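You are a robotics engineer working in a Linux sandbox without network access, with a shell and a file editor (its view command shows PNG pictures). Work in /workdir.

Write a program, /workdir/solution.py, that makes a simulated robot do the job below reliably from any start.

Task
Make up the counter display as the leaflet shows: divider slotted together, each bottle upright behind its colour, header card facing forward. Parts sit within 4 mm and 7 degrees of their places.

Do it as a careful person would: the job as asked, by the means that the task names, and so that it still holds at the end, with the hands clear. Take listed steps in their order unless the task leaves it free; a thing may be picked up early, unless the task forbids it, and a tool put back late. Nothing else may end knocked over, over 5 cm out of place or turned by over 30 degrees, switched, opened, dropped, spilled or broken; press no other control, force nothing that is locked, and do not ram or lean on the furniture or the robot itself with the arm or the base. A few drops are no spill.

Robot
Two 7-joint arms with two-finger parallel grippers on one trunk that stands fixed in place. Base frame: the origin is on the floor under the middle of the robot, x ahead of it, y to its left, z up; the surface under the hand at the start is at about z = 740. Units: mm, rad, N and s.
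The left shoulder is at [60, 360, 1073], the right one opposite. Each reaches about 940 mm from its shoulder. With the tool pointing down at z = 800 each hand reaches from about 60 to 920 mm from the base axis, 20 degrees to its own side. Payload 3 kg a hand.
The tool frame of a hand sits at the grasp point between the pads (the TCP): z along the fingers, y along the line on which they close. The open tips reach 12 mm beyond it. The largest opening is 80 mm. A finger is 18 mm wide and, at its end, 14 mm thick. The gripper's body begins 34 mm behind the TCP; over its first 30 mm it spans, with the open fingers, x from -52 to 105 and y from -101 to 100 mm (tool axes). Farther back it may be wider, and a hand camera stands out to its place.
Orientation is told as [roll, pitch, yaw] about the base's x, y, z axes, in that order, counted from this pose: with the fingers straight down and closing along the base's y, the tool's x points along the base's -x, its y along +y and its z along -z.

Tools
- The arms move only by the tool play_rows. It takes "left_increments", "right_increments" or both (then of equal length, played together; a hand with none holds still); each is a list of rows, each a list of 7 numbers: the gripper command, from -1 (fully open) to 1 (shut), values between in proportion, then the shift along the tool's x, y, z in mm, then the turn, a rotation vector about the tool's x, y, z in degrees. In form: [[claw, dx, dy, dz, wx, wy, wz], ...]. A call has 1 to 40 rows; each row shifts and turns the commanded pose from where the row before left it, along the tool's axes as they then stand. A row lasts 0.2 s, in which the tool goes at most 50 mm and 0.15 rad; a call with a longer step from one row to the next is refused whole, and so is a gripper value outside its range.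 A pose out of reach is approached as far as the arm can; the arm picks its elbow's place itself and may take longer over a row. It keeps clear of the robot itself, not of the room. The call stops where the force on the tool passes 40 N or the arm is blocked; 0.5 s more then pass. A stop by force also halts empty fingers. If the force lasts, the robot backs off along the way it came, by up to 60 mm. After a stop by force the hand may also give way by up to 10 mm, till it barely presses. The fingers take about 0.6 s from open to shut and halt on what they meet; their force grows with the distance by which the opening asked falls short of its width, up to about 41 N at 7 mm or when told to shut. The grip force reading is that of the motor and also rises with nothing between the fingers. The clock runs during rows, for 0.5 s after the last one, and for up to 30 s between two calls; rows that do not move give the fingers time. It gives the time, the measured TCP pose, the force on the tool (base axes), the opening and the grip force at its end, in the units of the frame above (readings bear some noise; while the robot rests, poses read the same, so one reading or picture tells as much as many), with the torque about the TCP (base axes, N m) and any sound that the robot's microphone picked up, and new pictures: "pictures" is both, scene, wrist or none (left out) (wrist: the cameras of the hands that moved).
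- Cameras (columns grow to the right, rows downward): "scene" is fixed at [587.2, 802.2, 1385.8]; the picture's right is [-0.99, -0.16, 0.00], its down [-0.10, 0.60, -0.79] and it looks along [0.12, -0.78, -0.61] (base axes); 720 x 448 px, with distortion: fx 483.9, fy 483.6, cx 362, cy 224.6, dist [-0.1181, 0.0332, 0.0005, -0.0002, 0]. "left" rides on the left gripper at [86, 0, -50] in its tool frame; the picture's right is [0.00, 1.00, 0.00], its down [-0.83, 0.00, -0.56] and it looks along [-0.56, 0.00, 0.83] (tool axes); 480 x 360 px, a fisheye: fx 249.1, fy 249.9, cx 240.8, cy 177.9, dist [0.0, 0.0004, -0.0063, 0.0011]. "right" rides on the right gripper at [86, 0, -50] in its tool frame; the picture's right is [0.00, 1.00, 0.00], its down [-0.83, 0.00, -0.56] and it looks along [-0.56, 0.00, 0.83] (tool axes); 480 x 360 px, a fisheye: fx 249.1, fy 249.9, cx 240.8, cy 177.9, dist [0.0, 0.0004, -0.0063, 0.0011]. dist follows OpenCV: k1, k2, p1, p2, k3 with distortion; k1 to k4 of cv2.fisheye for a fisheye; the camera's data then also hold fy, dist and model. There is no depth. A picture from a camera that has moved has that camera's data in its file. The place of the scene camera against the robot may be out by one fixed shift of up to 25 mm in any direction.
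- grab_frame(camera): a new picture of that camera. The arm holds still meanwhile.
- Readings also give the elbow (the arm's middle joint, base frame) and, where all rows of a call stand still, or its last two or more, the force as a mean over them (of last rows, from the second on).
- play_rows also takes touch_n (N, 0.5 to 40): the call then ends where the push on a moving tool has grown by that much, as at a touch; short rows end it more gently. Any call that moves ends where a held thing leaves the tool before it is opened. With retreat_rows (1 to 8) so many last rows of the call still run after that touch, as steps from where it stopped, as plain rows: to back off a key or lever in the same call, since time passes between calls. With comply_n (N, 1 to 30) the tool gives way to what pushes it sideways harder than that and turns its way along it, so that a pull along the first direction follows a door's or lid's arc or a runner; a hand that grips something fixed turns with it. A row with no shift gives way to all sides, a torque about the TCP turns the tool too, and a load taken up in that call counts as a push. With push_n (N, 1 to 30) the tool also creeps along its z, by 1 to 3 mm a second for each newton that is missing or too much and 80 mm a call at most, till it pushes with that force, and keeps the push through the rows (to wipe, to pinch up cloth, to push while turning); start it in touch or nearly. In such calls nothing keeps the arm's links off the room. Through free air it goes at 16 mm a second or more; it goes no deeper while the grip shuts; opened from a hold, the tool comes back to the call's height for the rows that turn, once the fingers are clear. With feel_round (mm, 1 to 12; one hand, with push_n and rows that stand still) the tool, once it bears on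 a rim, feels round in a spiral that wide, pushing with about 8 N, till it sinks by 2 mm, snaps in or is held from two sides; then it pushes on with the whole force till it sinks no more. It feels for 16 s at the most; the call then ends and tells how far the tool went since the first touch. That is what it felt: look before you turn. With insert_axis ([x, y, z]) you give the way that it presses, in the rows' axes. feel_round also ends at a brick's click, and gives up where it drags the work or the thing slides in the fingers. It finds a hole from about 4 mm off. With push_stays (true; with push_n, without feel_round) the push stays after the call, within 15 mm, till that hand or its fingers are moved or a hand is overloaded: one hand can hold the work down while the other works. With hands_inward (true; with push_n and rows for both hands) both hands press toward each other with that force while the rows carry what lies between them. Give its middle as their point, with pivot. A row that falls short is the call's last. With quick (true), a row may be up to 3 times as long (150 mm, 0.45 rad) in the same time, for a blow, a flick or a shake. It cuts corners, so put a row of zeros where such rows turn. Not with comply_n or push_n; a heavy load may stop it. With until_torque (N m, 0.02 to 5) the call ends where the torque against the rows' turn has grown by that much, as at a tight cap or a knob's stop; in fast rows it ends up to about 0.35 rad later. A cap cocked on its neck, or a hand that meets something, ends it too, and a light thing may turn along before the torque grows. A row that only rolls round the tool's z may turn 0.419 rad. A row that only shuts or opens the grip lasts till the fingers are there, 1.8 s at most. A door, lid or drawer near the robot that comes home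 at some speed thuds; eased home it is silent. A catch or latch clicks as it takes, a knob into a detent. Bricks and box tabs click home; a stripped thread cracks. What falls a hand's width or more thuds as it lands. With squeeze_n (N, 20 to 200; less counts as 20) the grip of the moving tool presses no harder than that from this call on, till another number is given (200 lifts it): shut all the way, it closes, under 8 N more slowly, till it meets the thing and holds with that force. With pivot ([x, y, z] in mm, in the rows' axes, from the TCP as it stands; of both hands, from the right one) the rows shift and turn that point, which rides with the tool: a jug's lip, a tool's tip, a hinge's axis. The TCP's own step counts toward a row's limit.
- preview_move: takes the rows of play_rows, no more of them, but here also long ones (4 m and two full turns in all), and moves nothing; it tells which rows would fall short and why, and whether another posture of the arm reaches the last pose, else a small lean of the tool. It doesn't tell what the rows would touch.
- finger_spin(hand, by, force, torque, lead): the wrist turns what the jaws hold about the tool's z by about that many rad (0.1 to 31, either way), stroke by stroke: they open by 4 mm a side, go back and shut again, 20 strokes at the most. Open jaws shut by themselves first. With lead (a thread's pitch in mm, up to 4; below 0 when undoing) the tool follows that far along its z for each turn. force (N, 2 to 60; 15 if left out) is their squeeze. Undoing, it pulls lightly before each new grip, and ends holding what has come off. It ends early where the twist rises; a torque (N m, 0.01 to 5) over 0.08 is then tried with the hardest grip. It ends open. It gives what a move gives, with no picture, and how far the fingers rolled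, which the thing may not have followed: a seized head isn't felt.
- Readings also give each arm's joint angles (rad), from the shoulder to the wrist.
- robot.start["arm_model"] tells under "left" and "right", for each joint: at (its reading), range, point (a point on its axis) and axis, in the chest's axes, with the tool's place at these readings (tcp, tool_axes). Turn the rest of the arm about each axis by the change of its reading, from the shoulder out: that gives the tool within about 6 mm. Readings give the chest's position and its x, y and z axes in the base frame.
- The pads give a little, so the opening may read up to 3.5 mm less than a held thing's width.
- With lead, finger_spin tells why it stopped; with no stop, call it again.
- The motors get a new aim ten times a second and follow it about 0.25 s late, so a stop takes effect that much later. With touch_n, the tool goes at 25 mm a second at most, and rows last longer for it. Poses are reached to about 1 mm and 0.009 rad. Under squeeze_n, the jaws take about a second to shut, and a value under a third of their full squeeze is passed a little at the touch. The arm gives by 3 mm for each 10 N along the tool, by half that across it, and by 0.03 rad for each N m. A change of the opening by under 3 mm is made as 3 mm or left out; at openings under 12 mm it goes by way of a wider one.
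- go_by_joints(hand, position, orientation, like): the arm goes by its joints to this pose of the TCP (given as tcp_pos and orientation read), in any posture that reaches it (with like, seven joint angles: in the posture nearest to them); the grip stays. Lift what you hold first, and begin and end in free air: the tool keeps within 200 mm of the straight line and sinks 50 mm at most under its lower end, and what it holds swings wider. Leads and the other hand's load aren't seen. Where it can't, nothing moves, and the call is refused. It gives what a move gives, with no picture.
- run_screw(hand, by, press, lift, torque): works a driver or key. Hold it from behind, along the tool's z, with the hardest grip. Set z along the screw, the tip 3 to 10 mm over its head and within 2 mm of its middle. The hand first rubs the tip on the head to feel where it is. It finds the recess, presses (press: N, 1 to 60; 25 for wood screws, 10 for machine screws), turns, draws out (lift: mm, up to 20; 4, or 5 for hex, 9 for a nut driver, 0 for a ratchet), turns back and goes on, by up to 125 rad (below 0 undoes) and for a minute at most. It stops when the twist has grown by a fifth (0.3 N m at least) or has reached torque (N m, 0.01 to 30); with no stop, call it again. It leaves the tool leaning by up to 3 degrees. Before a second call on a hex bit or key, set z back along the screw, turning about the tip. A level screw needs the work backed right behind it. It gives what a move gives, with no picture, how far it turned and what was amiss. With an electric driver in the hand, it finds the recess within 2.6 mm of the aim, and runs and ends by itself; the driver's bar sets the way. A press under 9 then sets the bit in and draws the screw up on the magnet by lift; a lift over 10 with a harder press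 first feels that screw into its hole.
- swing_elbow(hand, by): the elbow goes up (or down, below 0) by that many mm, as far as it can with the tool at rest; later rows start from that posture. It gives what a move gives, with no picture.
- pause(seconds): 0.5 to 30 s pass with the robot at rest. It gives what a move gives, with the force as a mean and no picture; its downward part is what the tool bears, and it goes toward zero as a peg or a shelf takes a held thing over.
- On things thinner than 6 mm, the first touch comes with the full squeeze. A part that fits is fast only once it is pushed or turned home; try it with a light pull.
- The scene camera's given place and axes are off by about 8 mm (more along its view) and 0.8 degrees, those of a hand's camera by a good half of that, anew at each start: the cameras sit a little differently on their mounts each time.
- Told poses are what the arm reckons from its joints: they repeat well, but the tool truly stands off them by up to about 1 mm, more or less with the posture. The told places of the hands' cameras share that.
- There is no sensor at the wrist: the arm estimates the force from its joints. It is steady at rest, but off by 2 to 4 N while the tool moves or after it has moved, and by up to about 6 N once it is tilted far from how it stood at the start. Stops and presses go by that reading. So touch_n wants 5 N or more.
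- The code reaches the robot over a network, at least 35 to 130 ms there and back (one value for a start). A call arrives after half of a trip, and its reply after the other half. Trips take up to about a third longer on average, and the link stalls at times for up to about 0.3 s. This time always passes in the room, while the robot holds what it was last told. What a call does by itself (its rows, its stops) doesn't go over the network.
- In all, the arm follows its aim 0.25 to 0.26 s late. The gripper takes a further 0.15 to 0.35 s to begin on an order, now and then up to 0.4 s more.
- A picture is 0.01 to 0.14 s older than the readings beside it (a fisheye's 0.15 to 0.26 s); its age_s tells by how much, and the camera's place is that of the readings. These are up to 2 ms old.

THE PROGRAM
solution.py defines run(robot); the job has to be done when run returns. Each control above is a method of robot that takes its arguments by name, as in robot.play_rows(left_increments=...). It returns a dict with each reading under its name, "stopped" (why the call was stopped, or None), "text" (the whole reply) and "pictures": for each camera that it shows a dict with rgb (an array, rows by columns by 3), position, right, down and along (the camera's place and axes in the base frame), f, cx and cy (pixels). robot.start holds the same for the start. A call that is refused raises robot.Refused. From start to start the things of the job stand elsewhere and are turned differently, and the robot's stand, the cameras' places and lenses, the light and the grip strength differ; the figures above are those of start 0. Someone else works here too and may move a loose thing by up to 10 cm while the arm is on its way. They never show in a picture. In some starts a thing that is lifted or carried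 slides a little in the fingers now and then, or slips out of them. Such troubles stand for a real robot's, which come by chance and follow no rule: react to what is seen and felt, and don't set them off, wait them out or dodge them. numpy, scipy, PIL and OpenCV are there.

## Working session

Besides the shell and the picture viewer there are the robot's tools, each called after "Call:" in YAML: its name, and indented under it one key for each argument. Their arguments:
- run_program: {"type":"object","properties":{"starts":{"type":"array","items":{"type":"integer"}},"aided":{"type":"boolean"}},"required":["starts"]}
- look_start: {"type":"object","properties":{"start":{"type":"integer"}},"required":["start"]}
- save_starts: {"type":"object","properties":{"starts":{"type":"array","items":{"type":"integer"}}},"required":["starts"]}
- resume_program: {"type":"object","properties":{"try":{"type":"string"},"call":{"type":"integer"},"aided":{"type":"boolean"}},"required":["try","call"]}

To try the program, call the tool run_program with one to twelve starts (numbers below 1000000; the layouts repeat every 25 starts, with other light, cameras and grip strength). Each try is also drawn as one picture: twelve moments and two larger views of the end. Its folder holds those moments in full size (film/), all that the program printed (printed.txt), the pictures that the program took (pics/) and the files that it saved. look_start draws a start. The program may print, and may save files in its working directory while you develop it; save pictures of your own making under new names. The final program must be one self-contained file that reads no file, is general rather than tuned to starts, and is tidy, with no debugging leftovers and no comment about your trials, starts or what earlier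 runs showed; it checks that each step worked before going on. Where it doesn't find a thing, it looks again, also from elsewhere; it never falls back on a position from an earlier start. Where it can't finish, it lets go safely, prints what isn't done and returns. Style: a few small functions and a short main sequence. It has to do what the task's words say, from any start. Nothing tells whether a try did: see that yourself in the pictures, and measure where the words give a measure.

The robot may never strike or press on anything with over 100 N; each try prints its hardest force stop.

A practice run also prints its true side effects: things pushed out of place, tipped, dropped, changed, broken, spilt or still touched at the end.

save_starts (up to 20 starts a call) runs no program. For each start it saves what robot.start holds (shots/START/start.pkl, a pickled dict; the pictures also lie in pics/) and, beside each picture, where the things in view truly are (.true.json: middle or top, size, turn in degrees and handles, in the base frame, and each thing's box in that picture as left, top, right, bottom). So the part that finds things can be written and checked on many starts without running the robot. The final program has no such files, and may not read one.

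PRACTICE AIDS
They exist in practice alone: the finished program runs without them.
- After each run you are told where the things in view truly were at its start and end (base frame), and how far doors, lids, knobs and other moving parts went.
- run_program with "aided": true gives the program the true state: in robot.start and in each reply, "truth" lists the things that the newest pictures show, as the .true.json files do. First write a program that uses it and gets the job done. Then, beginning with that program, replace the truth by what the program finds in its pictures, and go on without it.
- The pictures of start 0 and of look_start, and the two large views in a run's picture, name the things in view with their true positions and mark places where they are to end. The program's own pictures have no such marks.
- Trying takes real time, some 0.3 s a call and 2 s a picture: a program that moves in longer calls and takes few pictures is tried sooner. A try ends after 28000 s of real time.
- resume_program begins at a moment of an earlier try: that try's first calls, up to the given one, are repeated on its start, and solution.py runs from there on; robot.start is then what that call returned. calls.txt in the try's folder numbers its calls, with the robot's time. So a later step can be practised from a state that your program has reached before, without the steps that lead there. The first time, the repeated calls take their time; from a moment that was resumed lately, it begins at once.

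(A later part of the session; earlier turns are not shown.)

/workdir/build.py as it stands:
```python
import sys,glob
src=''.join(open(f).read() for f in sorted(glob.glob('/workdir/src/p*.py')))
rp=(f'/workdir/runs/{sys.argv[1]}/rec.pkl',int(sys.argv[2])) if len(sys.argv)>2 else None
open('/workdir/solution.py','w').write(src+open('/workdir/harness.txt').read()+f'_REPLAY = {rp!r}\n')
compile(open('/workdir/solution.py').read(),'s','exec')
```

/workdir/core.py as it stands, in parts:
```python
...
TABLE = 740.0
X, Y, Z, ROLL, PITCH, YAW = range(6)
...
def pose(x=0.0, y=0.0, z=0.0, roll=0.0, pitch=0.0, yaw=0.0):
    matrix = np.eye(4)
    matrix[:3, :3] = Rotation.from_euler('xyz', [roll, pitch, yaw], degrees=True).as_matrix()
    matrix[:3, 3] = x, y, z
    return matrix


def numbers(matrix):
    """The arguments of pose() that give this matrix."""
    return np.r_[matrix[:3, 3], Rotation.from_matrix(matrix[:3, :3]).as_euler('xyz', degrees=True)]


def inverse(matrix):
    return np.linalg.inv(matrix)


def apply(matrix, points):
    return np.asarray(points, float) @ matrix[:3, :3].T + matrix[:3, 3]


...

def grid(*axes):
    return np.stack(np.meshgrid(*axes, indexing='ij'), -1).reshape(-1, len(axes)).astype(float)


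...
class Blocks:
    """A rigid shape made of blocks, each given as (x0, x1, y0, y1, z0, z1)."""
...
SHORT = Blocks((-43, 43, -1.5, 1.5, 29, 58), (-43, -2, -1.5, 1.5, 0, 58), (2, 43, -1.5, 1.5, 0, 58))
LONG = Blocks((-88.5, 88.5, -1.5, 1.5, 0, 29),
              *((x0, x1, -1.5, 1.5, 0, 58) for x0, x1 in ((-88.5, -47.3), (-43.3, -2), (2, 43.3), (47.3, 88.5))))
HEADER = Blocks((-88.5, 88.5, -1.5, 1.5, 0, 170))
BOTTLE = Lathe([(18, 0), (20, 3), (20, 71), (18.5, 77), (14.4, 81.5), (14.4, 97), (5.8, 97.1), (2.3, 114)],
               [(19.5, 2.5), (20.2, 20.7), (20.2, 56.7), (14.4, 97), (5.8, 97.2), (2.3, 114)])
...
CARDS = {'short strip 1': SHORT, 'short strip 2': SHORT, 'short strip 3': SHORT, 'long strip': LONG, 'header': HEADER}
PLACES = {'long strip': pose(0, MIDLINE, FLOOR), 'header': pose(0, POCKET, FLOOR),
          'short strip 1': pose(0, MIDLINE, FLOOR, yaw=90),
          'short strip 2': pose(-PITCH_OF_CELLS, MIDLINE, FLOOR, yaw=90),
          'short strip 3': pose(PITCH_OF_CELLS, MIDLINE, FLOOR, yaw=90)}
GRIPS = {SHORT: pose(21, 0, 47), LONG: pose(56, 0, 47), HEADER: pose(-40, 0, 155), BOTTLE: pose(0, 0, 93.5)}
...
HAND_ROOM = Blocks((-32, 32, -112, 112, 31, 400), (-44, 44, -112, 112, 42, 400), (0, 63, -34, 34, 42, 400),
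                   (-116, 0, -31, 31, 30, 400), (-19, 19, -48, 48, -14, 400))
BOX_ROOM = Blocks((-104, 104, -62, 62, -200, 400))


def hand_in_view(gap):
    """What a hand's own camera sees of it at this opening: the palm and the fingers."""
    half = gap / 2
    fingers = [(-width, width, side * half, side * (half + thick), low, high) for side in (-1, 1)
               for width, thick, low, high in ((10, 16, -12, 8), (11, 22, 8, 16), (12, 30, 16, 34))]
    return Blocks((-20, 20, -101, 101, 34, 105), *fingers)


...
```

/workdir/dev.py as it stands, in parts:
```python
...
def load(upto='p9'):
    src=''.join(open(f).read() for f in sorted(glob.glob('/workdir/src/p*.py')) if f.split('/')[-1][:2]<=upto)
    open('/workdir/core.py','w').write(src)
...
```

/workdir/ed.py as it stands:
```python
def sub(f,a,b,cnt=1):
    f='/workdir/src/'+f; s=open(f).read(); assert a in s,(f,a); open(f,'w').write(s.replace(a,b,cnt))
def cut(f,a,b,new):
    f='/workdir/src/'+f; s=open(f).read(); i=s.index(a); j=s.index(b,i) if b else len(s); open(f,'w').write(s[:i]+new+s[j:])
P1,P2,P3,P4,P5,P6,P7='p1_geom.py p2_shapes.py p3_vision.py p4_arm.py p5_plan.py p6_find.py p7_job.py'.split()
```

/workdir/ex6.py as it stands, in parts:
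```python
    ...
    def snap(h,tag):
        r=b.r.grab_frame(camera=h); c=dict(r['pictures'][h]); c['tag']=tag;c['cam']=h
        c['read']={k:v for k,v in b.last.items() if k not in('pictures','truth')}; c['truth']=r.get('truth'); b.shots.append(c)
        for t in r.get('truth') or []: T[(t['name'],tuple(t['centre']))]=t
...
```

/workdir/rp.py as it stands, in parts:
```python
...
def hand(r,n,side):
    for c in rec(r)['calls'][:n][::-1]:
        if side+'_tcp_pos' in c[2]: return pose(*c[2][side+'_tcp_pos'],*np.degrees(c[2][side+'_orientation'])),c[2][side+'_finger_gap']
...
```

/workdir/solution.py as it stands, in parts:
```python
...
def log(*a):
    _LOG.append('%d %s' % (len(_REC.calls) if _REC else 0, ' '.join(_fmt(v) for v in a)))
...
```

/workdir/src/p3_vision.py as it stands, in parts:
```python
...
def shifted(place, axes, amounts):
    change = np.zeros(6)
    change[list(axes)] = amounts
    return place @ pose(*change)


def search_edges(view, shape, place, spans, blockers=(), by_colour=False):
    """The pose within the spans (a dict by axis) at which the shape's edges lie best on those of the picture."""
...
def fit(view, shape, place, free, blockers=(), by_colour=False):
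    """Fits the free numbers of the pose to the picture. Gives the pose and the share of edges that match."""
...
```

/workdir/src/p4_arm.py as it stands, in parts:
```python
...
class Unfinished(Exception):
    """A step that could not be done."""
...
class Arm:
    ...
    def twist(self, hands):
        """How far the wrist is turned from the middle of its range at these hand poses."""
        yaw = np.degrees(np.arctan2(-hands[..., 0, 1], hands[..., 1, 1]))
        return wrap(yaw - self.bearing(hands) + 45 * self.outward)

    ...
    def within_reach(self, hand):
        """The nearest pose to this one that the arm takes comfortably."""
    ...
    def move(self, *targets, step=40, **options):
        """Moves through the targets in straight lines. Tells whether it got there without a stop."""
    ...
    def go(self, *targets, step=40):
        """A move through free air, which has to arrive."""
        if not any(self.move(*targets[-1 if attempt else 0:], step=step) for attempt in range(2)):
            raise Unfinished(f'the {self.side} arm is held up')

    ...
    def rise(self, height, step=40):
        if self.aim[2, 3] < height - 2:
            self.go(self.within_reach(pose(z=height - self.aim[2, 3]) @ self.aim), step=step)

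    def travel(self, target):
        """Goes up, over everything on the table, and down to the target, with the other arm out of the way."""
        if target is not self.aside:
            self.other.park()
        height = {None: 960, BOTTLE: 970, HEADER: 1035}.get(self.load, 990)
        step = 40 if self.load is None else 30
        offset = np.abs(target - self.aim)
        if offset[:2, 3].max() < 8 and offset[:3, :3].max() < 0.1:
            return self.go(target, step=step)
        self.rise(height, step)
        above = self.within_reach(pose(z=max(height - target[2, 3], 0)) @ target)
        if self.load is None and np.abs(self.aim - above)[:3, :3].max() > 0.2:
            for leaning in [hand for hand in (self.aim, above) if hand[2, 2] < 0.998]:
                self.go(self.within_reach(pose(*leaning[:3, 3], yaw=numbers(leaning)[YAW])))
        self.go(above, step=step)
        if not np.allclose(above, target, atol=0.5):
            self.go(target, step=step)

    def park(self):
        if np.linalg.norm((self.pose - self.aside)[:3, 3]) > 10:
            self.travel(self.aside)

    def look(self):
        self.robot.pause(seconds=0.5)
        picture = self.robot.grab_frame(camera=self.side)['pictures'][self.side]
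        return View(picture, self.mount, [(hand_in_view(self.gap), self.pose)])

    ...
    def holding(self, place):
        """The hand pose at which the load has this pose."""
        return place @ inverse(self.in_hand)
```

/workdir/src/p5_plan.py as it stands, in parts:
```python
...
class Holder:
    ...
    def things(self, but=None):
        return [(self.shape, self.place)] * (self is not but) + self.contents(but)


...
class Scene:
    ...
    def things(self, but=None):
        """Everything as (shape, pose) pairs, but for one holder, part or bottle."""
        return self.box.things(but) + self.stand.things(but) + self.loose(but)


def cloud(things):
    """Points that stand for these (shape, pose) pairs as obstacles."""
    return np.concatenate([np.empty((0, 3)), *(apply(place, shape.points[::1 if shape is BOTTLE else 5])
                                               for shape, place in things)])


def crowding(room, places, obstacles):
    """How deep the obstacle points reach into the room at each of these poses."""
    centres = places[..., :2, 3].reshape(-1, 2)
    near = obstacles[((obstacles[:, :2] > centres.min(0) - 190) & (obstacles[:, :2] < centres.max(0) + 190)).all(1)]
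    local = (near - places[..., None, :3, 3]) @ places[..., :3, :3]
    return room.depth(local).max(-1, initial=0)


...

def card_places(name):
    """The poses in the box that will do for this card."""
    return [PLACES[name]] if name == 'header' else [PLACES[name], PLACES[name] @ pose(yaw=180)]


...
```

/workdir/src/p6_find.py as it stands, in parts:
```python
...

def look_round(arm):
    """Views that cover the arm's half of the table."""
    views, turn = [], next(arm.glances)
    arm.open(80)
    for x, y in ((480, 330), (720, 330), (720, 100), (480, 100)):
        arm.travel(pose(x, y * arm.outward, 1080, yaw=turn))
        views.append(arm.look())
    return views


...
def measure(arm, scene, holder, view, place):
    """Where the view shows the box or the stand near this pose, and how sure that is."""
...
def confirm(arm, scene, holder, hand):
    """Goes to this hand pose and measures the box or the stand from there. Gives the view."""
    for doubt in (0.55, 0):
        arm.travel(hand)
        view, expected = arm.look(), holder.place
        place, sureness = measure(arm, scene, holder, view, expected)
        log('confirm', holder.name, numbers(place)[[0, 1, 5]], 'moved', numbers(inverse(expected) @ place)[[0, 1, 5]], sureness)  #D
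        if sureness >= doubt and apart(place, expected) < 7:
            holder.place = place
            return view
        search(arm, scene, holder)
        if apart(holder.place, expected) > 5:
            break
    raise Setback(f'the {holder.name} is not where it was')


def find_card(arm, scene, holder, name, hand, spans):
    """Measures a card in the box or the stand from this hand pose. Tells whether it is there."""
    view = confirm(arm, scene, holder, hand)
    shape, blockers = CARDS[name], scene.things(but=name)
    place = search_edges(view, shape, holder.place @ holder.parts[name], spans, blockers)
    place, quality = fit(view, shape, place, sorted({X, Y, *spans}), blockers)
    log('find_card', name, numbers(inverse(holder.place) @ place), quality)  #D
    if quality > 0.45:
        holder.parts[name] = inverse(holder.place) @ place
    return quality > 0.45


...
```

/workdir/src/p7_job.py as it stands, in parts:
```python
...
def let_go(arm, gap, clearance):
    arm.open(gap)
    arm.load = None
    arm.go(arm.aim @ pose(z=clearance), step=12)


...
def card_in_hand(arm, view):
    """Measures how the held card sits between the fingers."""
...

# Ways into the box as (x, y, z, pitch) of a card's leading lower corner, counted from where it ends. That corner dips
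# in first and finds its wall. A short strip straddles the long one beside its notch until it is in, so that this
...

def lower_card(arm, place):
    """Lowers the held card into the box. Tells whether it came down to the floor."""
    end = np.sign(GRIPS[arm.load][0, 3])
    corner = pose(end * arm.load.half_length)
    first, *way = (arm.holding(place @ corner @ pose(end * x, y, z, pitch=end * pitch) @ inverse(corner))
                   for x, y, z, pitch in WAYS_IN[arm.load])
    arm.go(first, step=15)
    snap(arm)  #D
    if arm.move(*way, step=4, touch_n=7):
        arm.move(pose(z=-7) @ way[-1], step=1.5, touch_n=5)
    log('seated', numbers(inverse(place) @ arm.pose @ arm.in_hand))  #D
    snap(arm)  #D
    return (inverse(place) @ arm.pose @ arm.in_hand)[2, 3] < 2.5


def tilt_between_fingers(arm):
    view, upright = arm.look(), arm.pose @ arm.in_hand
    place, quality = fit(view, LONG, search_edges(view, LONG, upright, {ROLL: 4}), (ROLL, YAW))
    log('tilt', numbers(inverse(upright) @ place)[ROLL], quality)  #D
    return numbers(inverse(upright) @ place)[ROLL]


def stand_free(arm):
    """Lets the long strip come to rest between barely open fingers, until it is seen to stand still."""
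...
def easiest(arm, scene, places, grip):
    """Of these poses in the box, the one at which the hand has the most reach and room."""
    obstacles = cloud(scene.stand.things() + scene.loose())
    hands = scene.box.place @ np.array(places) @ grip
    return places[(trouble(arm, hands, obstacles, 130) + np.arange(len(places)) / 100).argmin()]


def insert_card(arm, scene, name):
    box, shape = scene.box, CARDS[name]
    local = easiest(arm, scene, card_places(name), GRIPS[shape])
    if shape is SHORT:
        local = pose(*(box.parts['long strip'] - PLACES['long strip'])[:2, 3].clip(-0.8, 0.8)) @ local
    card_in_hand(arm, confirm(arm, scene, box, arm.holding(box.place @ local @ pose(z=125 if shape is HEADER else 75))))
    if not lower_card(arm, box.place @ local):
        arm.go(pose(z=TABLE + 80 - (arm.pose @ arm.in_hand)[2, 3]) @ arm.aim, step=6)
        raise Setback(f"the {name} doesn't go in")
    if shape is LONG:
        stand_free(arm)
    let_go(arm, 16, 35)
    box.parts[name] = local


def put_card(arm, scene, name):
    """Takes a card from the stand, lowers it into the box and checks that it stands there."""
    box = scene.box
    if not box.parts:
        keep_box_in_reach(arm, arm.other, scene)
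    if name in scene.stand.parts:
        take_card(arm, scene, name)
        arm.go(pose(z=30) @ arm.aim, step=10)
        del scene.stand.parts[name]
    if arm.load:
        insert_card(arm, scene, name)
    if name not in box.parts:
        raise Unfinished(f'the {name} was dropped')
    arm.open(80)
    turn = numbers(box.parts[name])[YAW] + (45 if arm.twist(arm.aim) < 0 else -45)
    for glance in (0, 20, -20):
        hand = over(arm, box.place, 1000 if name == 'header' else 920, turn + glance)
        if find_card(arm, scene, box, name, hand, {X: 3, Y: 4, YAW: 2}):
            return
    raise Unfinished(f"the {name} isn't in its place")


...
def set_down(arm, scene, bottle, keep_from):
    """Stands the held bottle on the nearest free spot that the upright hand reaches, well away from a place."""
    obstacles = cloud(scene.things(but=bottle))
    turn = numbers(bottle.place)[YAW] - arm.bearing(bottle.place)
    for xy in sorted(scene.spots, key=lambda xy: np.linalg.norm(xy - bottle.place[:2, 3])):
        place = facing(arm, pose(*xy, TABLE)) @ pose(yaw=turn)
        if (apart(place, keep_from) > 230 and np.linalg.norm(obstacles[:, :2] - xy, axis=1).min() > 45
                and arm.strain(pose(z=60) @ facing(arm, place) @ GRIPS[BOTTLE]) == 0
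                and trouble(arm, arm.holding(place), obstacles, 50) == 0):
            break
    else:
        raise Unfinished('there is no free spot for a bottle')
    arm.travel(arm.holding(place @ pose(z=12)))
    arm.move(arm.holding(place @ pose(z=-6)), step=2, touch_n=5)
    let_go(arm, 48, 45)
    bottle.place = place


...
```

```bash
cd /workdir && python - <<'E'
from ed import *
sub(P2,"BOX_ROOM = Blocks((-104, 104, -62, 62, -200, 400))\n","""BOX_ROOM = Blocks((-104, 104, -62, 62, -200, 400))
LOAD_ROOMS = {SHORT: Blocks((-60, 60, -17, 17, -15, 70)), LONG: Blocks((-105, 105, -17, 17, -15, 70)),
              HEADER: Blocks((-105, 105, -17, 17, -15, 180)), BOTTLE: Blocks((-34, 34, -34, 34, -12, 120))}
""")
sub(P1,"def grid(*axes):","""def at_height(matrix, height):
    return pose(z=height - matrix[2, 3]) @ matrix


def grid(*axes):""")
sub(P4,"self.go(self.within_reach(pose(z=height - self.aim[2, 3]) @ self.aim), step=step)","self.go(self.within_reach(at_height(self.aim, height)), step=step)")
sub(P4,"above = self.within_reach(pose(z=max(height - target[2, 3], 0)) @ target)","above = self.within_reach(at_height(target, max(height, target[2, 3])))")
sub(P5,"def card_places(name):",'''def low_way(arm, scene, target):
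    """Hand poses that take the load to the target, rising no sooner and no higher than the things in its way ask."""
    obstacles, height = cloud(scene.things()), arm.aim[2, 3]
    level = np.array([arm.aim, *arm.way(arm.aim, at_height(target, height), 25)])
    way = [arm.aim]
    for index in range(1, len(level)):
        for height in np.arange(height, 1060, 10):
            ahead = np.array([at_height(hand, height) for hand in level[index - 1:index + 2]])
            loads = ahead @ arm.in_hand
            if (apply(loads[0], arm.load.points)[:, 2].min() > TABLE + 8 and crowding(HAND_ROOM, ahead, obstacles).max() == 0
                    and crowding(LOAD_ROOMS[arm.load], loads, obstacles).max() == 0):
                break
        if index == len(level) - 1:
            height = max(height, target[2, 3])
        way += [at_height(way[-1], height)] * int(height > way[-1][2, 3] + 1) + [at_height(level[index], height)]
    return [arm.within_reach(hand) for hand in way[1:]] + [target]


def card_places(name):''')
sub(P6,"def look_round(arm):",'''def reach(arm, scene, hand):
    """Takes the hand to this pose, keeping what it carries low over the table."""
    if arm.load and not arm.is_near(hand):
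        arm.other.park()
        arm.go(*low_way(arm, scene, hand), step=25)
    else:
        arm.travel(hand)


def look_round(arm):''')
sub(P4,"""        offset = np.abs(target - self.aim)
        if offset[:2, 3].max() < 8 and offset[:3, :3].max() < 0.1:
""","""        if self.is_near(target):
""")
sub(P4,"    def travel(self, target):",'''    def is_near(self, target):
        """Whether the target lies just about straight above or below the hand."""
        offset = np.abs(target - self.aim)
        return offset[:2, 3].max() < 8 and offset[:3, :3].max() < 0.1

    def travel(self, target):''')
sub(P6,"""    for doubt in (0.55, 0):
        arm.travel(hand)""","""    for doubt in (0.55, 0):
        reach(arm, scene, hand)""")
sub(P6,"""    if quality > 0.45:
        holder.parts[name] = inverse(holder.place) @ place
""","""    if quality > 0.45:
        place = shifted(place, [X], -np.clip((inverse(holder.place @ holder.parts[name]) @ place)[0, 3], -1, 1))
        holder.parts[name] = inverse(holder.place) @ place
""")
sub(P7,"arm.travel(arm.holding(place @ pose(z=12)))","reach(arm, scene, arm.holding(place @ pose(z=14)))")
cut(P7,'# Ways into the box','def tilt_between','''def card_from_side(arm, scene):
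    """Has the other hand's camera measure how the held card has slid or turned between the fingers."""
    box, helper, (x, y) = scene.box, arm.other, scene.box.place[:2, 3]
    hands = [pose(x, y, TABLE + 110 + GRIPS[arm.load][2, 3] * 1.25, yaw=yaw) for yaw in (0, 180)]
    reach(arm, scene, min(hands, key=lambda hand: abs(arm.twist(hand))))
    helper.go(pose(x, y + 270 * helper.outward, 1020, pitch=-30, yaw=-90 * helper.outward))
    view = helper.look()
    helper.park()
    view.blockers.append((hand_in_view(arm.gap), arm.pose))
    seen, sureness = measure(helper, scene, box, view, box.place)
    if sureness > 0.55:
        view.camera = box.place @ inverse(seen) @ view.camera
    guesses = (search_edges(view, arm.load, arm.pose @ pose(pitch=pitch) @ arm.in_hand, {X: 10, Z: 14, PITCH: 3})
               for pitch in range(-30, 31, 5))
    place, quality = max((fit(view, arm.load, guess, (X, Z, PITCH)) for guess in guesses), key=lambda result: result[1])
    log('from side', numbers(inverse(box.place) @ seen), sureness, numbers(arm.in_hand), numbers(inverse(arm.pose) @ place), quality)  #D
    if quality > 0.5:
        arm.in_hand = inverse(arm.pose) @ place


# Ways into the box as (x, y, z, pitch) of a card's leading lower corner, counted from where it ends. That corner dips
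# in first and finds its wall. A short strip straddles the long one beside its notch until it is in, so that this
# can't fall. The header finds the box's raised back.
WAYS_IN = {LONG: [(-5, 0, 54, 4), (-5, 0, 39, 4), (5.5, 0, 39, 4), (5.3, 0, 39, 0), (4.5, 0, 33, 0), (4, 0, 3, 0)],
           SHORT: [(0, 9, 61, 4), (0, 9, 50, 4), (-2.5, 9, 48, 4), (-2.5, 9, 43, 4), (3.5, 9, 43, 4), (3.3, 9, 43, 0),
                   (2.3, 9, 35, 0), (2, 0, 35, 0), (2, 0, 3, 0)],
           HEADER: [(-4.5, -2.5, 64, 2), (-4.5, -2.5, 49, 2), (-4.5, 3.5, 49, 2), (-4.5, 3, 42, 2), (3.5, 2.5, 42, 2),
                    (3, 2.5, 42, 0), (1.5, 1, 35, 0), (1, 0.5, 3, 0)]}

# Where a card is held, counted from its place, for the camera to have a good view of the box.
CARD_LOOKOUTS = {LONG: pose(-55, 0, 80), SHORT: pose(0, 0, 75), HEADER: pose(0, 35, 135)}


def lower_card(arm, scene, place):
    """Lowers the held card into the box. Tells whether it came down to the floor."""
    end = np.sign(GRIPS[arm.load][0, 3])
    corner = pose(end * arm.load.half_length)
    way = [arm.holding(place @ corner @ pose(end * x, y, z, pitch=end * pitch) @ inverse(corner))
           for x, y, z, pitch in WAYS_IN[arm.load]]
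    arm.go(at_height(way[0], arm.aim[2, 3]), pose(z=15) @ way[0], step=15)
    snap(arm)  #D
    if arm.move(*way, step=4, touch_n=11 if arm.load is HEADER else 7):
        arm.move(pose(z=-9) @ way[-1], step=1.5, touch_n=5)
    log('seated', numbers(inverse(place) @ arm.pose @ arm.in_hand))  #D
    snap(arm)  #D
    return (inverse(place) @ arm.pose @ arm.in_hand)[2, 3] < 4


''')
cut(P7,'def insert_card(','def put_card(','''def insert_card(arm, scene, name):
    """Lowers the held card into its place. Where it is blocked, looks how it is held and tries a little aside."""
    box, shape = scene.box, CARDS[name]
    local = easiest(arm, scene, card_places(name), GRIPS[shape])
    if shape is SHORT:
        local = pose(*(box.parts['long strip'] - PLACES['long strip'])[:2, 3].clip(-0.8, 0.8)) @ local
    for x, y in ((0, 0), (0, 0), (3, 1), (-3, 1), (0, -1)):
        card_in_hand(arm, confirm(arm, scene, box, arm.holding(box.place @ local @ CARD_LOOKOUTS[shape])))
        if lower_card(arm, scene, box.place @ local @ pose(x, y * (shape is HEADER))):
            break
        arm.go(pose(z=TABLE + 85 - (arm.pose @ arm.in_hand)[2, 3]) @ arm.aim, step=6)
        card_from_side(arm, scene)
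    else:
        raise Unfinished(f"the {name} doesn't go in")
    if shape is LONG:
        stand_free(arm)
    let_go(arm, 16, 35)
    box.parts[name] = local


''')
sub(P7,"def lower_card(arm, scene, place):","def lower_card(arm, place):")
sub(P7,"lower_card(arm, scene, box.place","lower_card(arm, box.place")
sub(P7,"""    for x, y in ((0, 0), (0, 0), (3, 1), (-3, 1), (0, -1)):
""","""    if name in ('long strip', 'header', 'short strip 1'):  #D
        card_from_side(arm, scene)  #D
    for x, y in ((0, 0), (0, 0), (3, 1), (-3, 1), (0, -1)):
""")
E
python build.py
```

```text
(no output)
```

Call:
run_program:
  starts: [1,6,13]
  aided: true

```text
start 1: the program ran to its end; ended at 768 s after 516 calls; force stops 0; side effects: none; picture: runs/019_start1/film.png
truly, at the start (base frame, mm): counter box middle [808.0, 72.0, 771.0], turned -19.0 degrees; long divider strip middle [784.0, 254.0, 777.0], turned -75.0 degrees; short divider strip middle [624.0, 211.0, 777.0], turned -75.0 degrees; short divider strip middle [677.0, 225.0, 777.0], turned -75.0 degrees; short divider strip middle [731.0, 240.0, 777.0], turned -75.0 degrees; header card middle [835.0, 268.0, 833.0], turned -75.0 degrees; blue display bottle middle [764.0, -75.0, 797.0], turned 147.0 degrees; white display bottle middle [656.0, -202.0, 797.0], turned -86.0 degrees; pink display bottle middle [565.0, -374.0, 797.0], turned -99.0 degrees; orange display bottle middle [670.0, -98.0, 797.0], turned -97.0 degrees; blue display bottle middle [693.0, -419.0, 797.0], turned -62.0 degrees; white display bottle middle [846.0, -209.0, 797.0], turned -87.0 degrees; orange display bottle middle [733.0, -186.0, 797.0], turned -128.0 degrees; pink display bottle middle [887.0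, -395.0, 797.0], turned -47.0 degrees; purple display bottle middle [725.0, -282.0, 797.0], turned -67.0 degrees; strip stand middle [731.0, 240.0, 752.0], turned -75.0 degrees
truly, at the end (base frame, mm): counter box middle [657.0, 51.0, 771.0], turned -21.0 degrees; long divider strip middle [657.0, 47.0, 773.0], turned 159.0 degrees; short divider strip middle [657.0, 47.0, 773.0], turned 70.0 degrees; short divider strip middle [614.0, 63.0, 773.0], turned 70.0 degrees; short divider strip middle [699.0, 31.0, 773.0], turned 70.0 degrees; header card middle [674.0, 93.0, 829.0], turned -21.0 degrees; blue display bottle middle [713.0, 2.0, 801.0], turned 149.0 degrees; white display bottle middle [644.0, 77.0, 801.0], turned -76.0 degrees; pink display bottle middle [602.0, 93.0, 801.0], turned -72.0 degrees; orange display bottle middle [686.0, 61.0, 801.0], turned -95.0 degrees; blue display bottle middle [728.0, 45.0, 801.0], turned -32.0 degrees; white display bottle middle [628.0, 33.0, 801.0], turned -74.0 degrees; orange display bottle middle [671.0, 18.0, 801.0], turned -117.0 degrees; pink display bottle middle [586.0, 50.0, 801.0], turned -21.0 degrees
DONE

start 6: the program ran to its end; ended at 837 s after 523 calls; force stops 0; side effects: none; picture: runs/019_start6/film.png
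truly, at the start (base frame, mm): counter box middle [744.0, 64.0, 771.0], turned 131.0 degrees; long divider strip middle [806.0, 312.0, 777.0], turned -60.0 degrees; short divider strip middle [662.0, 230.0, 777.0], turned -60.0 degrees; short divider strip middle [710.0, 258.0, 777.0], turned -60.0 degrees; short divider strip middle [758.0, 285.0, 777.0], turned -60.0 degrees; header card middle [852.0, 339.0, 833.0], turned -60.0 degrees; blue display bottle middle [674.0, -144.0, 797.0], turned -128.0 degrees; white display bottle middle [660.0, -220.0, 797.0], turned -76.0 degrees; pink display bottle middle [671.0, -306.0, 797.0], turned -53.0 degrees; orange display bottle middle [772.0, -109.0, 797.0], turned -104.0 degrees; blue display bottle middle [776.0, -359.0, 797.0], turned -74.0 degrees; white display bottle middle [886.0, -90.0, 797.0], turned -96.0 degrees; orange display bottle middle [894.0, -226.0, 797.0], turned -83.0 degrees; pink display bottle middle [920.0, -333.0, 797.0], turned -38.0 degrees; purple display bottle middle [775.0, -232.0, 797.0], turned -67.0 degrees; strip stand middle [758.0, 285.0, 752.0], turned -60.0 degrees
truly, at the end (base frame, mm): counter box middle [673.0, -1.0, 771.0], turned 71.0 degrees; long divider strip middle [677.0, -3.0, 773.0], turned 71.0 degrees; short divider strip middle [677.0, -3.0, 773.0], turned 161.0 degrees; short divider strip middle [662.0, -45.0, 773.0], turned 159.0 degrees; short divider strip middle [692.0, 40.0, 773.0], turned 160.0 degrees; header card middle [630.0, 15.0, 829.0], turned 71.0 degrees; blue display bottle middle [677.0, 69.0, 801.0], turned -32.0 degrees; white display bottle middle [647.0, -16.0, 801.0], turned 27.0 degrees; pink display bottle middle [634.0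, -58.0, 801.0], turned 58.0 degrees; orange display bottle middle [662.0, 27.0, 801.0], turned -8.0 degrees; blue display bottle middle [721.0, 54.0, 801.0], turned 42.0 degrees; white display bottle middle [690.0, -30.0, 801.0], turned 1.0 degrees; orange display bottle middle [706.0, 12.0, 801.0], turned 23.0 degrees; pink display bottle middle [677.0, -74.0, 801.0], turned 75.0 degrees
DONE

start 13: the program ran to its end; ended at 685 s after 483 calls; force stops 0; side effects: wj header is still touched; picture: runs/019_start13/film.png
truly, at the start (base frame, mm): counter box middle [733.0, -54.0, 771.0], turned -162.0 degrees; long divider strip middle [866.0, 152.0, 777.0], turned -103.0 degrees; short divider strip middle [705.0, 189.0, 777.0], turned -103.0 degrees; short divider strip middle [759.0, 176.0, 777.0], turned -103.0 degrees; short divider strip middle [812.0, 164.0, 777.0], turned -103.0 degrees; header card middle [918.0, 140.0, 833.0], turned -103.0 degrees; blue display bottle middle [731.0, -198.0, 797.0], turned -104.0 degrees; white display bottle middle [649.0, -393.0, 797.0], turned -93.0 degrees; pink display bottle middle [583.0, -437.0, 797.0], turned -78.0 degrees; orange display bottle middle [630.0, -284.0, 797.0], turned -100.0 degrees; blue display bottle middle [700.0, -456.0, 797.0], turned -74.0 degrees; white display bottle middle [801.0, -243.0, 797.0], turned -97.0 degrees; orange display bottle middle [816.0, -344.0, 797.0], turned -99.0 degrees; pink display bottle middle [817.0, -453.0, 797.0], turned -35.0 degrees; purple display bottle middle [725.0, -382.0, 797.0], turned -67.0 degrees; strip stand middle [812.0, 164.0, 752.0], turned -103.0 degrees
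truly, at the end (base frame, mm): counter box middle [626.0, -76.0, 771.0], turned -163.0 degrees; long divider strip middle [625.0, -72.0, 773.0], turned -163.0 degrees; short divider strip middle [625.0, -72.0, 773.0], turned -73.0 degrees; short divider strip middle [668.0, -59.0, 773.0], turned -73.0 degrees; short divider strip middle [582.0, -85.0, 773.0], turned -74.0 degrees; header card middle [635.0, -144.0, 967.0], turned -163.0 degrees; blue display bottle middle [553.0, -70.0, 801.0], turned -146.0 degrees; white display bottle middle [653.0, -87.0, 801.0], turned -117.0 degrees; pink display bottle middle [697.0, -74.0, 801.0], turned -97.0 degrees; orange display bottle middle [610.0, -101.0, 801.0], turned -136.0 degrees; blue display bottle middle [566.0, -113.0, 801.0], turned -94.0 degrees; white display bottle middle [639.0, -44.0, 801.0], turned -135.0 degrees; orange display bottle middle [597.0, -57.0, 801.0], turned -129.0 degrees; pink display bottle middle [684.0, -32.0, 801.0], turned -56.0 degrees; purple display bottle middle [725.0, -382.0, 797.0], turned -67.0 degrees; strip stand middle [679.0, 195.0, 752.0], turned -103.0 degrees
is held up')
<run_path>.Unfinished: the left arm is held up
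```

```bash
cd /workdir; for s in 1 6 13; do echo == $s; ./lg 019_start$s 60 | grep -e side -e seated -e SETB -e card_in -e 'find_card [lsh].* 4.0' | cut -c1-150; done; ./lg 019_start13 470 999 all | cut -c1-260 | head -20
```

```text
== 1
126 from side [-2.0 2.3 0.0 0.0 0.0 0.1] 0.98 [-56.2 0.0 -47.0 0.0 0.2 0.0] [-57.4 0.0 -47.0 0.0 0.6 -0.0] 0.79
129 card_in_hand [-57.4 0.1 -47.0 -0.0 0.6 -0.2] 0.80 [-6.2 0.0 5.0 -0.0 2.6 -0.0] 0.85
133 seated [3.4 -0.7 0.3 -0.1 0.3 -0.0]
151 find_card long strip [0.3 -3.5 4.0 0.0 0.0 -179.7] 0.64
172 from side [-1.2 1.8 0.0 0.0 0.0 0.3] 0.96 [-21.6 0.0 -47.4 0.0 0.0 0.0] [-23.0 -0.0 -46.1 0.0 -0.4 0.0] 0.95
175 card_in_hand [-23.0 -1.0 -46.1 -0.0 -0.4 0.2] 0.71 [-1.4 -0.0 2.5 0.0 0.6 0.1] 0.73
179 seated [1.9 -0.1 1.4 -0.1 0.2 -0.0]
188 find_card short strip 1 [1.2 -3.1 4.0 0.0 0.0 91.3] 0.61
206 card_in_hand [-21.4 -0.9 -47.1 -0.0 -0.1 0.2] 0.55 [-3.2 -0.1 4.7 0.0 1.0 0.0] 0.86
210 seated [1.9 0.5 -0.3 0.1 0.3 0.1]
219 find_card short strip 2 [-44.2 -3.4 4.0 0.0 0.0 91.5] 0.52
237 card_in_hand [-20.8 -1.0 -46.7 -0.0 -0.0 0.3] 0.63 [-2.7 -0.1 5.2 -0.0 0.5 -0.1] 0.78
241 seated [1.4 -0.8 0.1 0.1 -0.0 0.2]
250 find_card short strip 3 [45.5 -2.7 4.0 0.0 0.0 89.7] 0.59
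271 seated [1.2 -0.3 0.0 0.0 -0.1 0.1]
293 seated [0.0 0.2 -0.2 0.2 -0.1 0.4]
315 seated [0.5 0.0 -0.1 0.0 0.0 0.2]
337 seated [0.1 0.0 -0.0 -0.0 0.1 -0.1]
378 seated [-0.1 -0.5 -0.1 0.1 -0.0 0.0]
419 seated [-0.0 -0.6 0.2 0.1 0.1 0.1]
441 seated [0.0 -0.2 -0.2 0.1 0.1 0.1]
463 seated [0.2 -0.2 -0.2 -0.3 -0.1 -0.0]
486 from side [0.8 1.2 0.0 0.0 0.0 0.3] 0.97 [39.7 0.0 -155.0 0.0 0.1 0.0] [36.6 0.0 -154.7 0.0 0.3 0.0] 0.89
489 card_in_hand [36.6 1.3 -154.7 0.0 0.3 0.7] 0.80 [1.1 0.1 6.1 -0.0 -1.1 0.1] 0.88
492 seated [0.1 2.0 43.7 0.1 -0.5 0.1]
500 from side [-1.7 0.9 0.0 0.0 0.0 -0.3] 0.98 [36.6 1.3 -154.7 0.0 0.3 0.7] [41.4 1.3 -155.0 0.0 -0.7 0.7] 0.92
503 card_in_hand [41.4 0.9 -155.0 0.0 -0.7 0.5] 0.75 [-0.9 0.2 7.7 -0.0 -1.1 0.3] 0.92
507 seated [-1.0 -0.0 -0.7 0.2 0.0 0.0]
515 find_card header [-0.8 43.7 4.0 0.0 0.0 0.0] 0.77
== 6
129 from side [0.4 -0.9 0.0 0.0 0.0 0.4] 0.93 [-56.0 0.0 -46.8 0.0 -0.1 0.0] [-56.8 0.0 -45.1 -0.0 0.3 0.0] 0.82
132 card_in_hand [-56.8 -1.7 -45.1 0.0 0.3 0.6] 0.94 [-0.1 -0.0 -0.4 -0.0 0.2 0.0] 0.93
136 seated [3.6 -1.1 1.4 -0.1 -0.0 0.3]
154 find_card long strip [-0.4 -2.6 4.0 0.0 0.0 -0.8] 0.88
175 from side [2.5 0.5 0.0 0.0 0.0 -0.3] 0.93 [-20.9 0.0 -46.9 0.0 -0.1 0.0] [-22.6 0.0 -45.2 0.0 -0.5 -0.0] 0.92
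178 card_in_hand [-22.6 0.3 -45.2 -0.0 -0.5 0.4] 0.92 [-1.7 0.0 1.4 0.0 0.7 -0.1] 0.98
182 seated [1.0 0.5 2.1 0.3 0.2 -0.1]
191 find_card short strip 1 [0.1 -3.6 4.0 0.0 0.0 89.8] 0.85
209 card_in_hand [-20.5 0.2 -46.8 0.0 0.0 0.4] 0.76 [-3.6 0.0 2.5 -0.0 1.4 -0.1] 0.96
213 seated [2.3 0.5 0.0 0.0 0.0 -0.1]
222 find_card short strip 2 [-45.8 -3.7 4.0 0.0 0.0 89.2] 0.87
240 card_in_hand [-20.4 0.6 -46.8 -0.0 0.0 -0.1] 0.76 [-3.5 0.0 3.0 0.0 1.1 -0.0] 0.97
244 seated [2.5 0.4 0.0 0.1 0.0 -0.1]
253 find_card short strip 3 [45.0 -3.6 4.0 0.0 0.0 88.8] 0.81
274 seated [-0.0 -0.1 0.1 0.0 -0.0 -0.2]
296 seated [-0.5 0.9 -0.3 0.2 0.2 0.2]
318 seated [0.5 -0.5 -0.0 0.1 -0.0 -0.0]
340 seated [-0.5 0.1 0.1 0.1 0.1 -0.1]
381 seated [-0.3 0.2 -0.2 0.2 -0.0 0.1]
422 seated [0.3 0.0 -0.2 0.1 -0.0 -0.2]
463 seated [-0.7 -0.8 -0.1 0.0 0.3 0.2]
485 seated [0.4 0.2 0.1 0.0 0.0 -0.0]
507 from side [0.7 -1.0 0.0 0.0 0.0 0.0] 0.97 [40.2 0.0 -155.2 0.0 0.0 0.0] [38.7 0.0 -153.1 -0.0 0.2 -0.0] 0.81
510 card_in_hand [38.7 -0.9 -153.1 0.0 0.2 0.2] 0.92 [1.1 -0.0 -1.1 -0.0 0.1 0.0] 0.96
514 seated [-0.1 -0.3 2.8 -0.1 -0.3 -0.0]
522 find_card header [1.4 46.9 4.0 0.0 0.0 -0.0] 0.82
== 13
76 SETBACK the box is not where it was
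160 from side [-0.2 3.7 0.0 0.0 0.0 -0.3] 0.96 [-55.9 0.0 -47.2 0.0 -0.1 0.0] [-56.0 -0.0 -46.8 -0.0 -1.1 -0.0] 0.82
163 card_in_hand [-56.0 -0.8 -46.8 0.0 -1.1 -0.1] 0.61 [-3.7 -0.2 4.1 0.0 0.8 0.2] 0.80
167 seated [3.6 0.6 1.8 0.2 -0.1 0.1]
185 find_card long strip [-0.2 -1.7 4.0 0.0 0.0 -0.1] 0.86
206 from side [-0.5 4.3 0.0 0.0 0.0 0.0] 0.99 [-21.4 0.0 -46.9 0.0 0.1 0.0] [-23.5 -0.0 -45.5 -0.0 -0.5 -0.0] 0.91
209 card_in_hand [-23.5 -0.2 -45.5 -0.0 -0.5 0.6] 0.78 [0.4 -0.4 3.1 0.0 -0.7 -0.5] 0.88
213 seated [2.1 1.0 1.7 0.1 0.2 -0.2]
222 find_card short strip 1 [0.9 -3.5 4.0 0.0 0.0 91.2] 0.86
240 card_in_hand [-21.1 -0.3 -46.5 0.0 0.0 0.1] 0.64 [-1.9 -0.4 4.5 0.0 -0.7 -0.2] 0.89
244 seated [2.5 0.0 -0.4 0.0 0.0 -0.0]
253 find_card short strip 2 [-44.7 -2.8 4.0 0.0 0.0 90.9] 0.73
271 card_in_hand [-20.6 -0.2 -46.8 -0.0 -0.2 0.2] 0.69 [-2.0 -0.4 3.8 0.0 -0.4 -0.2] 0.91
275 seated [2.2 0.3 -0.5 -0.2 -0.2 -0.2]
284 find_card short strip 3 [44.8 -3.6 4.0 0.0 0.0 89.9] 0.82
305 seated [-0.4 0.4 0.1 0.3 0.1 0.1]
327 seated [-0.4 0.1 0.0 -0.1 -0.0 0.1]
349 seated [0.6 0.1 0.1 -0.1 0.1 0.2]
371 seated [-0.3 0.7 -0.1 0.2 0.1 0.0]
393 seated [-0.1 -0.6 -0.3 0.0 -0.0 0.0]
415 seated [-0.4 -0.5 0.1 0.1 -0.1 -0.2]
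437 seated [0.3 0.1 -0.2 -0.0 0.2 -0.3]
459 seated [-0.2 0.2 -0.1 -0.1 0.1 0.0]
481 from side [-0.1 0.3 0.0 0.0 0.0 -0.1] 0.96 [40.2 0.0 -155.6 0.0 -0.1 0.0] [39.4 -0.0 -156.7 -0.0 -0.2 -0.0] 0.90
471 confirm stand [678.9 196.2 -102.5] moved [0.3 0.4 -0.3] 0.97
472   l [817.9 299.3 932.8 -1.0 -3.3 -102.6] e [0.3 -0.1 0.1 -0.0 0.1 0.2] g 21.80 F (1.00 1.10 -0.80) 
473   l [816.9 297.4 897.5 -1.0 -3.3 -102.6] e [1.0 0.1 0.6 0.0 0.1 -0.3] g 21.80 F (0.80 0.20 -0.30) 
474   l [816.9 297.2 897.7 -1.0 -3.3 -102.7] e [-0.2 -0.2 0.5 0.1 0.1 -0.2] g 2.90 F (1.20 0.30 0.80) 
475   l [816.8 297.2 927.8 -1.0 -3.3 -102.8] e [-0.1 -0.5 -0.1 0.0 0.1 -0.1] g 2.90 F (0.60 -0.60 -1.70) 
476   l [626.1 -76.3 1043.8 0.0 0.0 0.0] e [-1.0 0.1 0.5 -0.2 -0.1 -0.3] g 2.90 F (-0.30 0.20 -2.60) 
477   r [626.1 -346.3 1020.0 -0.0 -30.0 90.0] e [-0.4 1.0 0.4 -0.1 0.2 -0.1] g 40.00 F (-1.30 0.20 -0.90) 
480   r [625.9 -346.4 1020.0 0.0 0.0 90.0] e [-0.2 0.8 -0.1 -0.3 -0.1 -0.1] g 40.00 F (0.70 0.00 -1.40) 
481   r [400.0 -500.0 1060.0 0.0 0.0 0.0] e [-0.4 -0.2 -0.9 -0.3 -0.4 -0.1] g 40.00 F (1.80 0.50 -1.00) 
481 from side [-0.1 0.3 0.0 0.0 0.0 -0.1] 0.96 [40.2 0.0 -155.6 0.0 -0.1 0.0] [39.4 -0.0 -156.7 -0.0 -0.2 -0.0] 0.90
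482   l [686.6 -142.1 1035.9 -0.0 0.2 -163.2] e [10.0 -13.9 2.3 0.1 -0.1 0.3] g 2.90 F (1.30 -0.40 -2.50) ASTRAY
483   l [686.6 -142.1 1035.9 -0.0 0.2 -163.2] e [10.0 -13.1 2.1 0.1 -0.1 -0.2] g 2.90 F (0.30 -0.60 -1.30) ASTRAY
483 Traceback (most recent call last):
483 cpu 46.72
```

```bash
cd /workdir && python - <<'E'
from ed import *
sub(P7,"HEADER: pose(0, 35, 135)}","HEADER: pose(0, 35, 85)}")
sub(P7,"""    if name in ('long strip', 'header', 'short strip 1'):  #D
        card_from_side(arm, scene)  #D
""","")
sub(P7,"""    if quality > 0.5:
        arm.in_hand = inverse(arm.pose) @ place
""","""    if quality > 0.5 and np.abs(apply(place, arm.load.points) - apply(arm.pose @ arm.in_hand, arm.load.points)).max() > 5:
        arm.in_hand = inverse(arm.pose) @ place
""")
sub(P7,"reach(arm, scene, min(hands, key=lambda hand: abs(arm.twist(hand))))","reach(arm, scene, arm.within_reach(min(hands, key=lambda hand: abs(arm.twist(hand)))))")
sub(P7,"confirm(arm, scene, box, arm.holding(box.place @ local @ CARD_LOOKOUTS[shape]))","confirm(arm, scene, box, arm.within_reach(arm.holding(box.place @ local @ CARD_LOOKOUTS[shape])))")
sub(P7,"""        card_in_hand(arm, confirm(arm, scene, box, arm.within_reach(arm.holding(box.place @ local @ CARD_LOOKOUTS[shape]))))
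""","""        lookout = arm.within_reach(arm.holding(box.place @ local @ CARD_LOOKOUTS[shape]))
        card_in_hand(arm, confirm(arm, scene, box, lookout))
""")
E
python build.py
```

```text
(no output)
```

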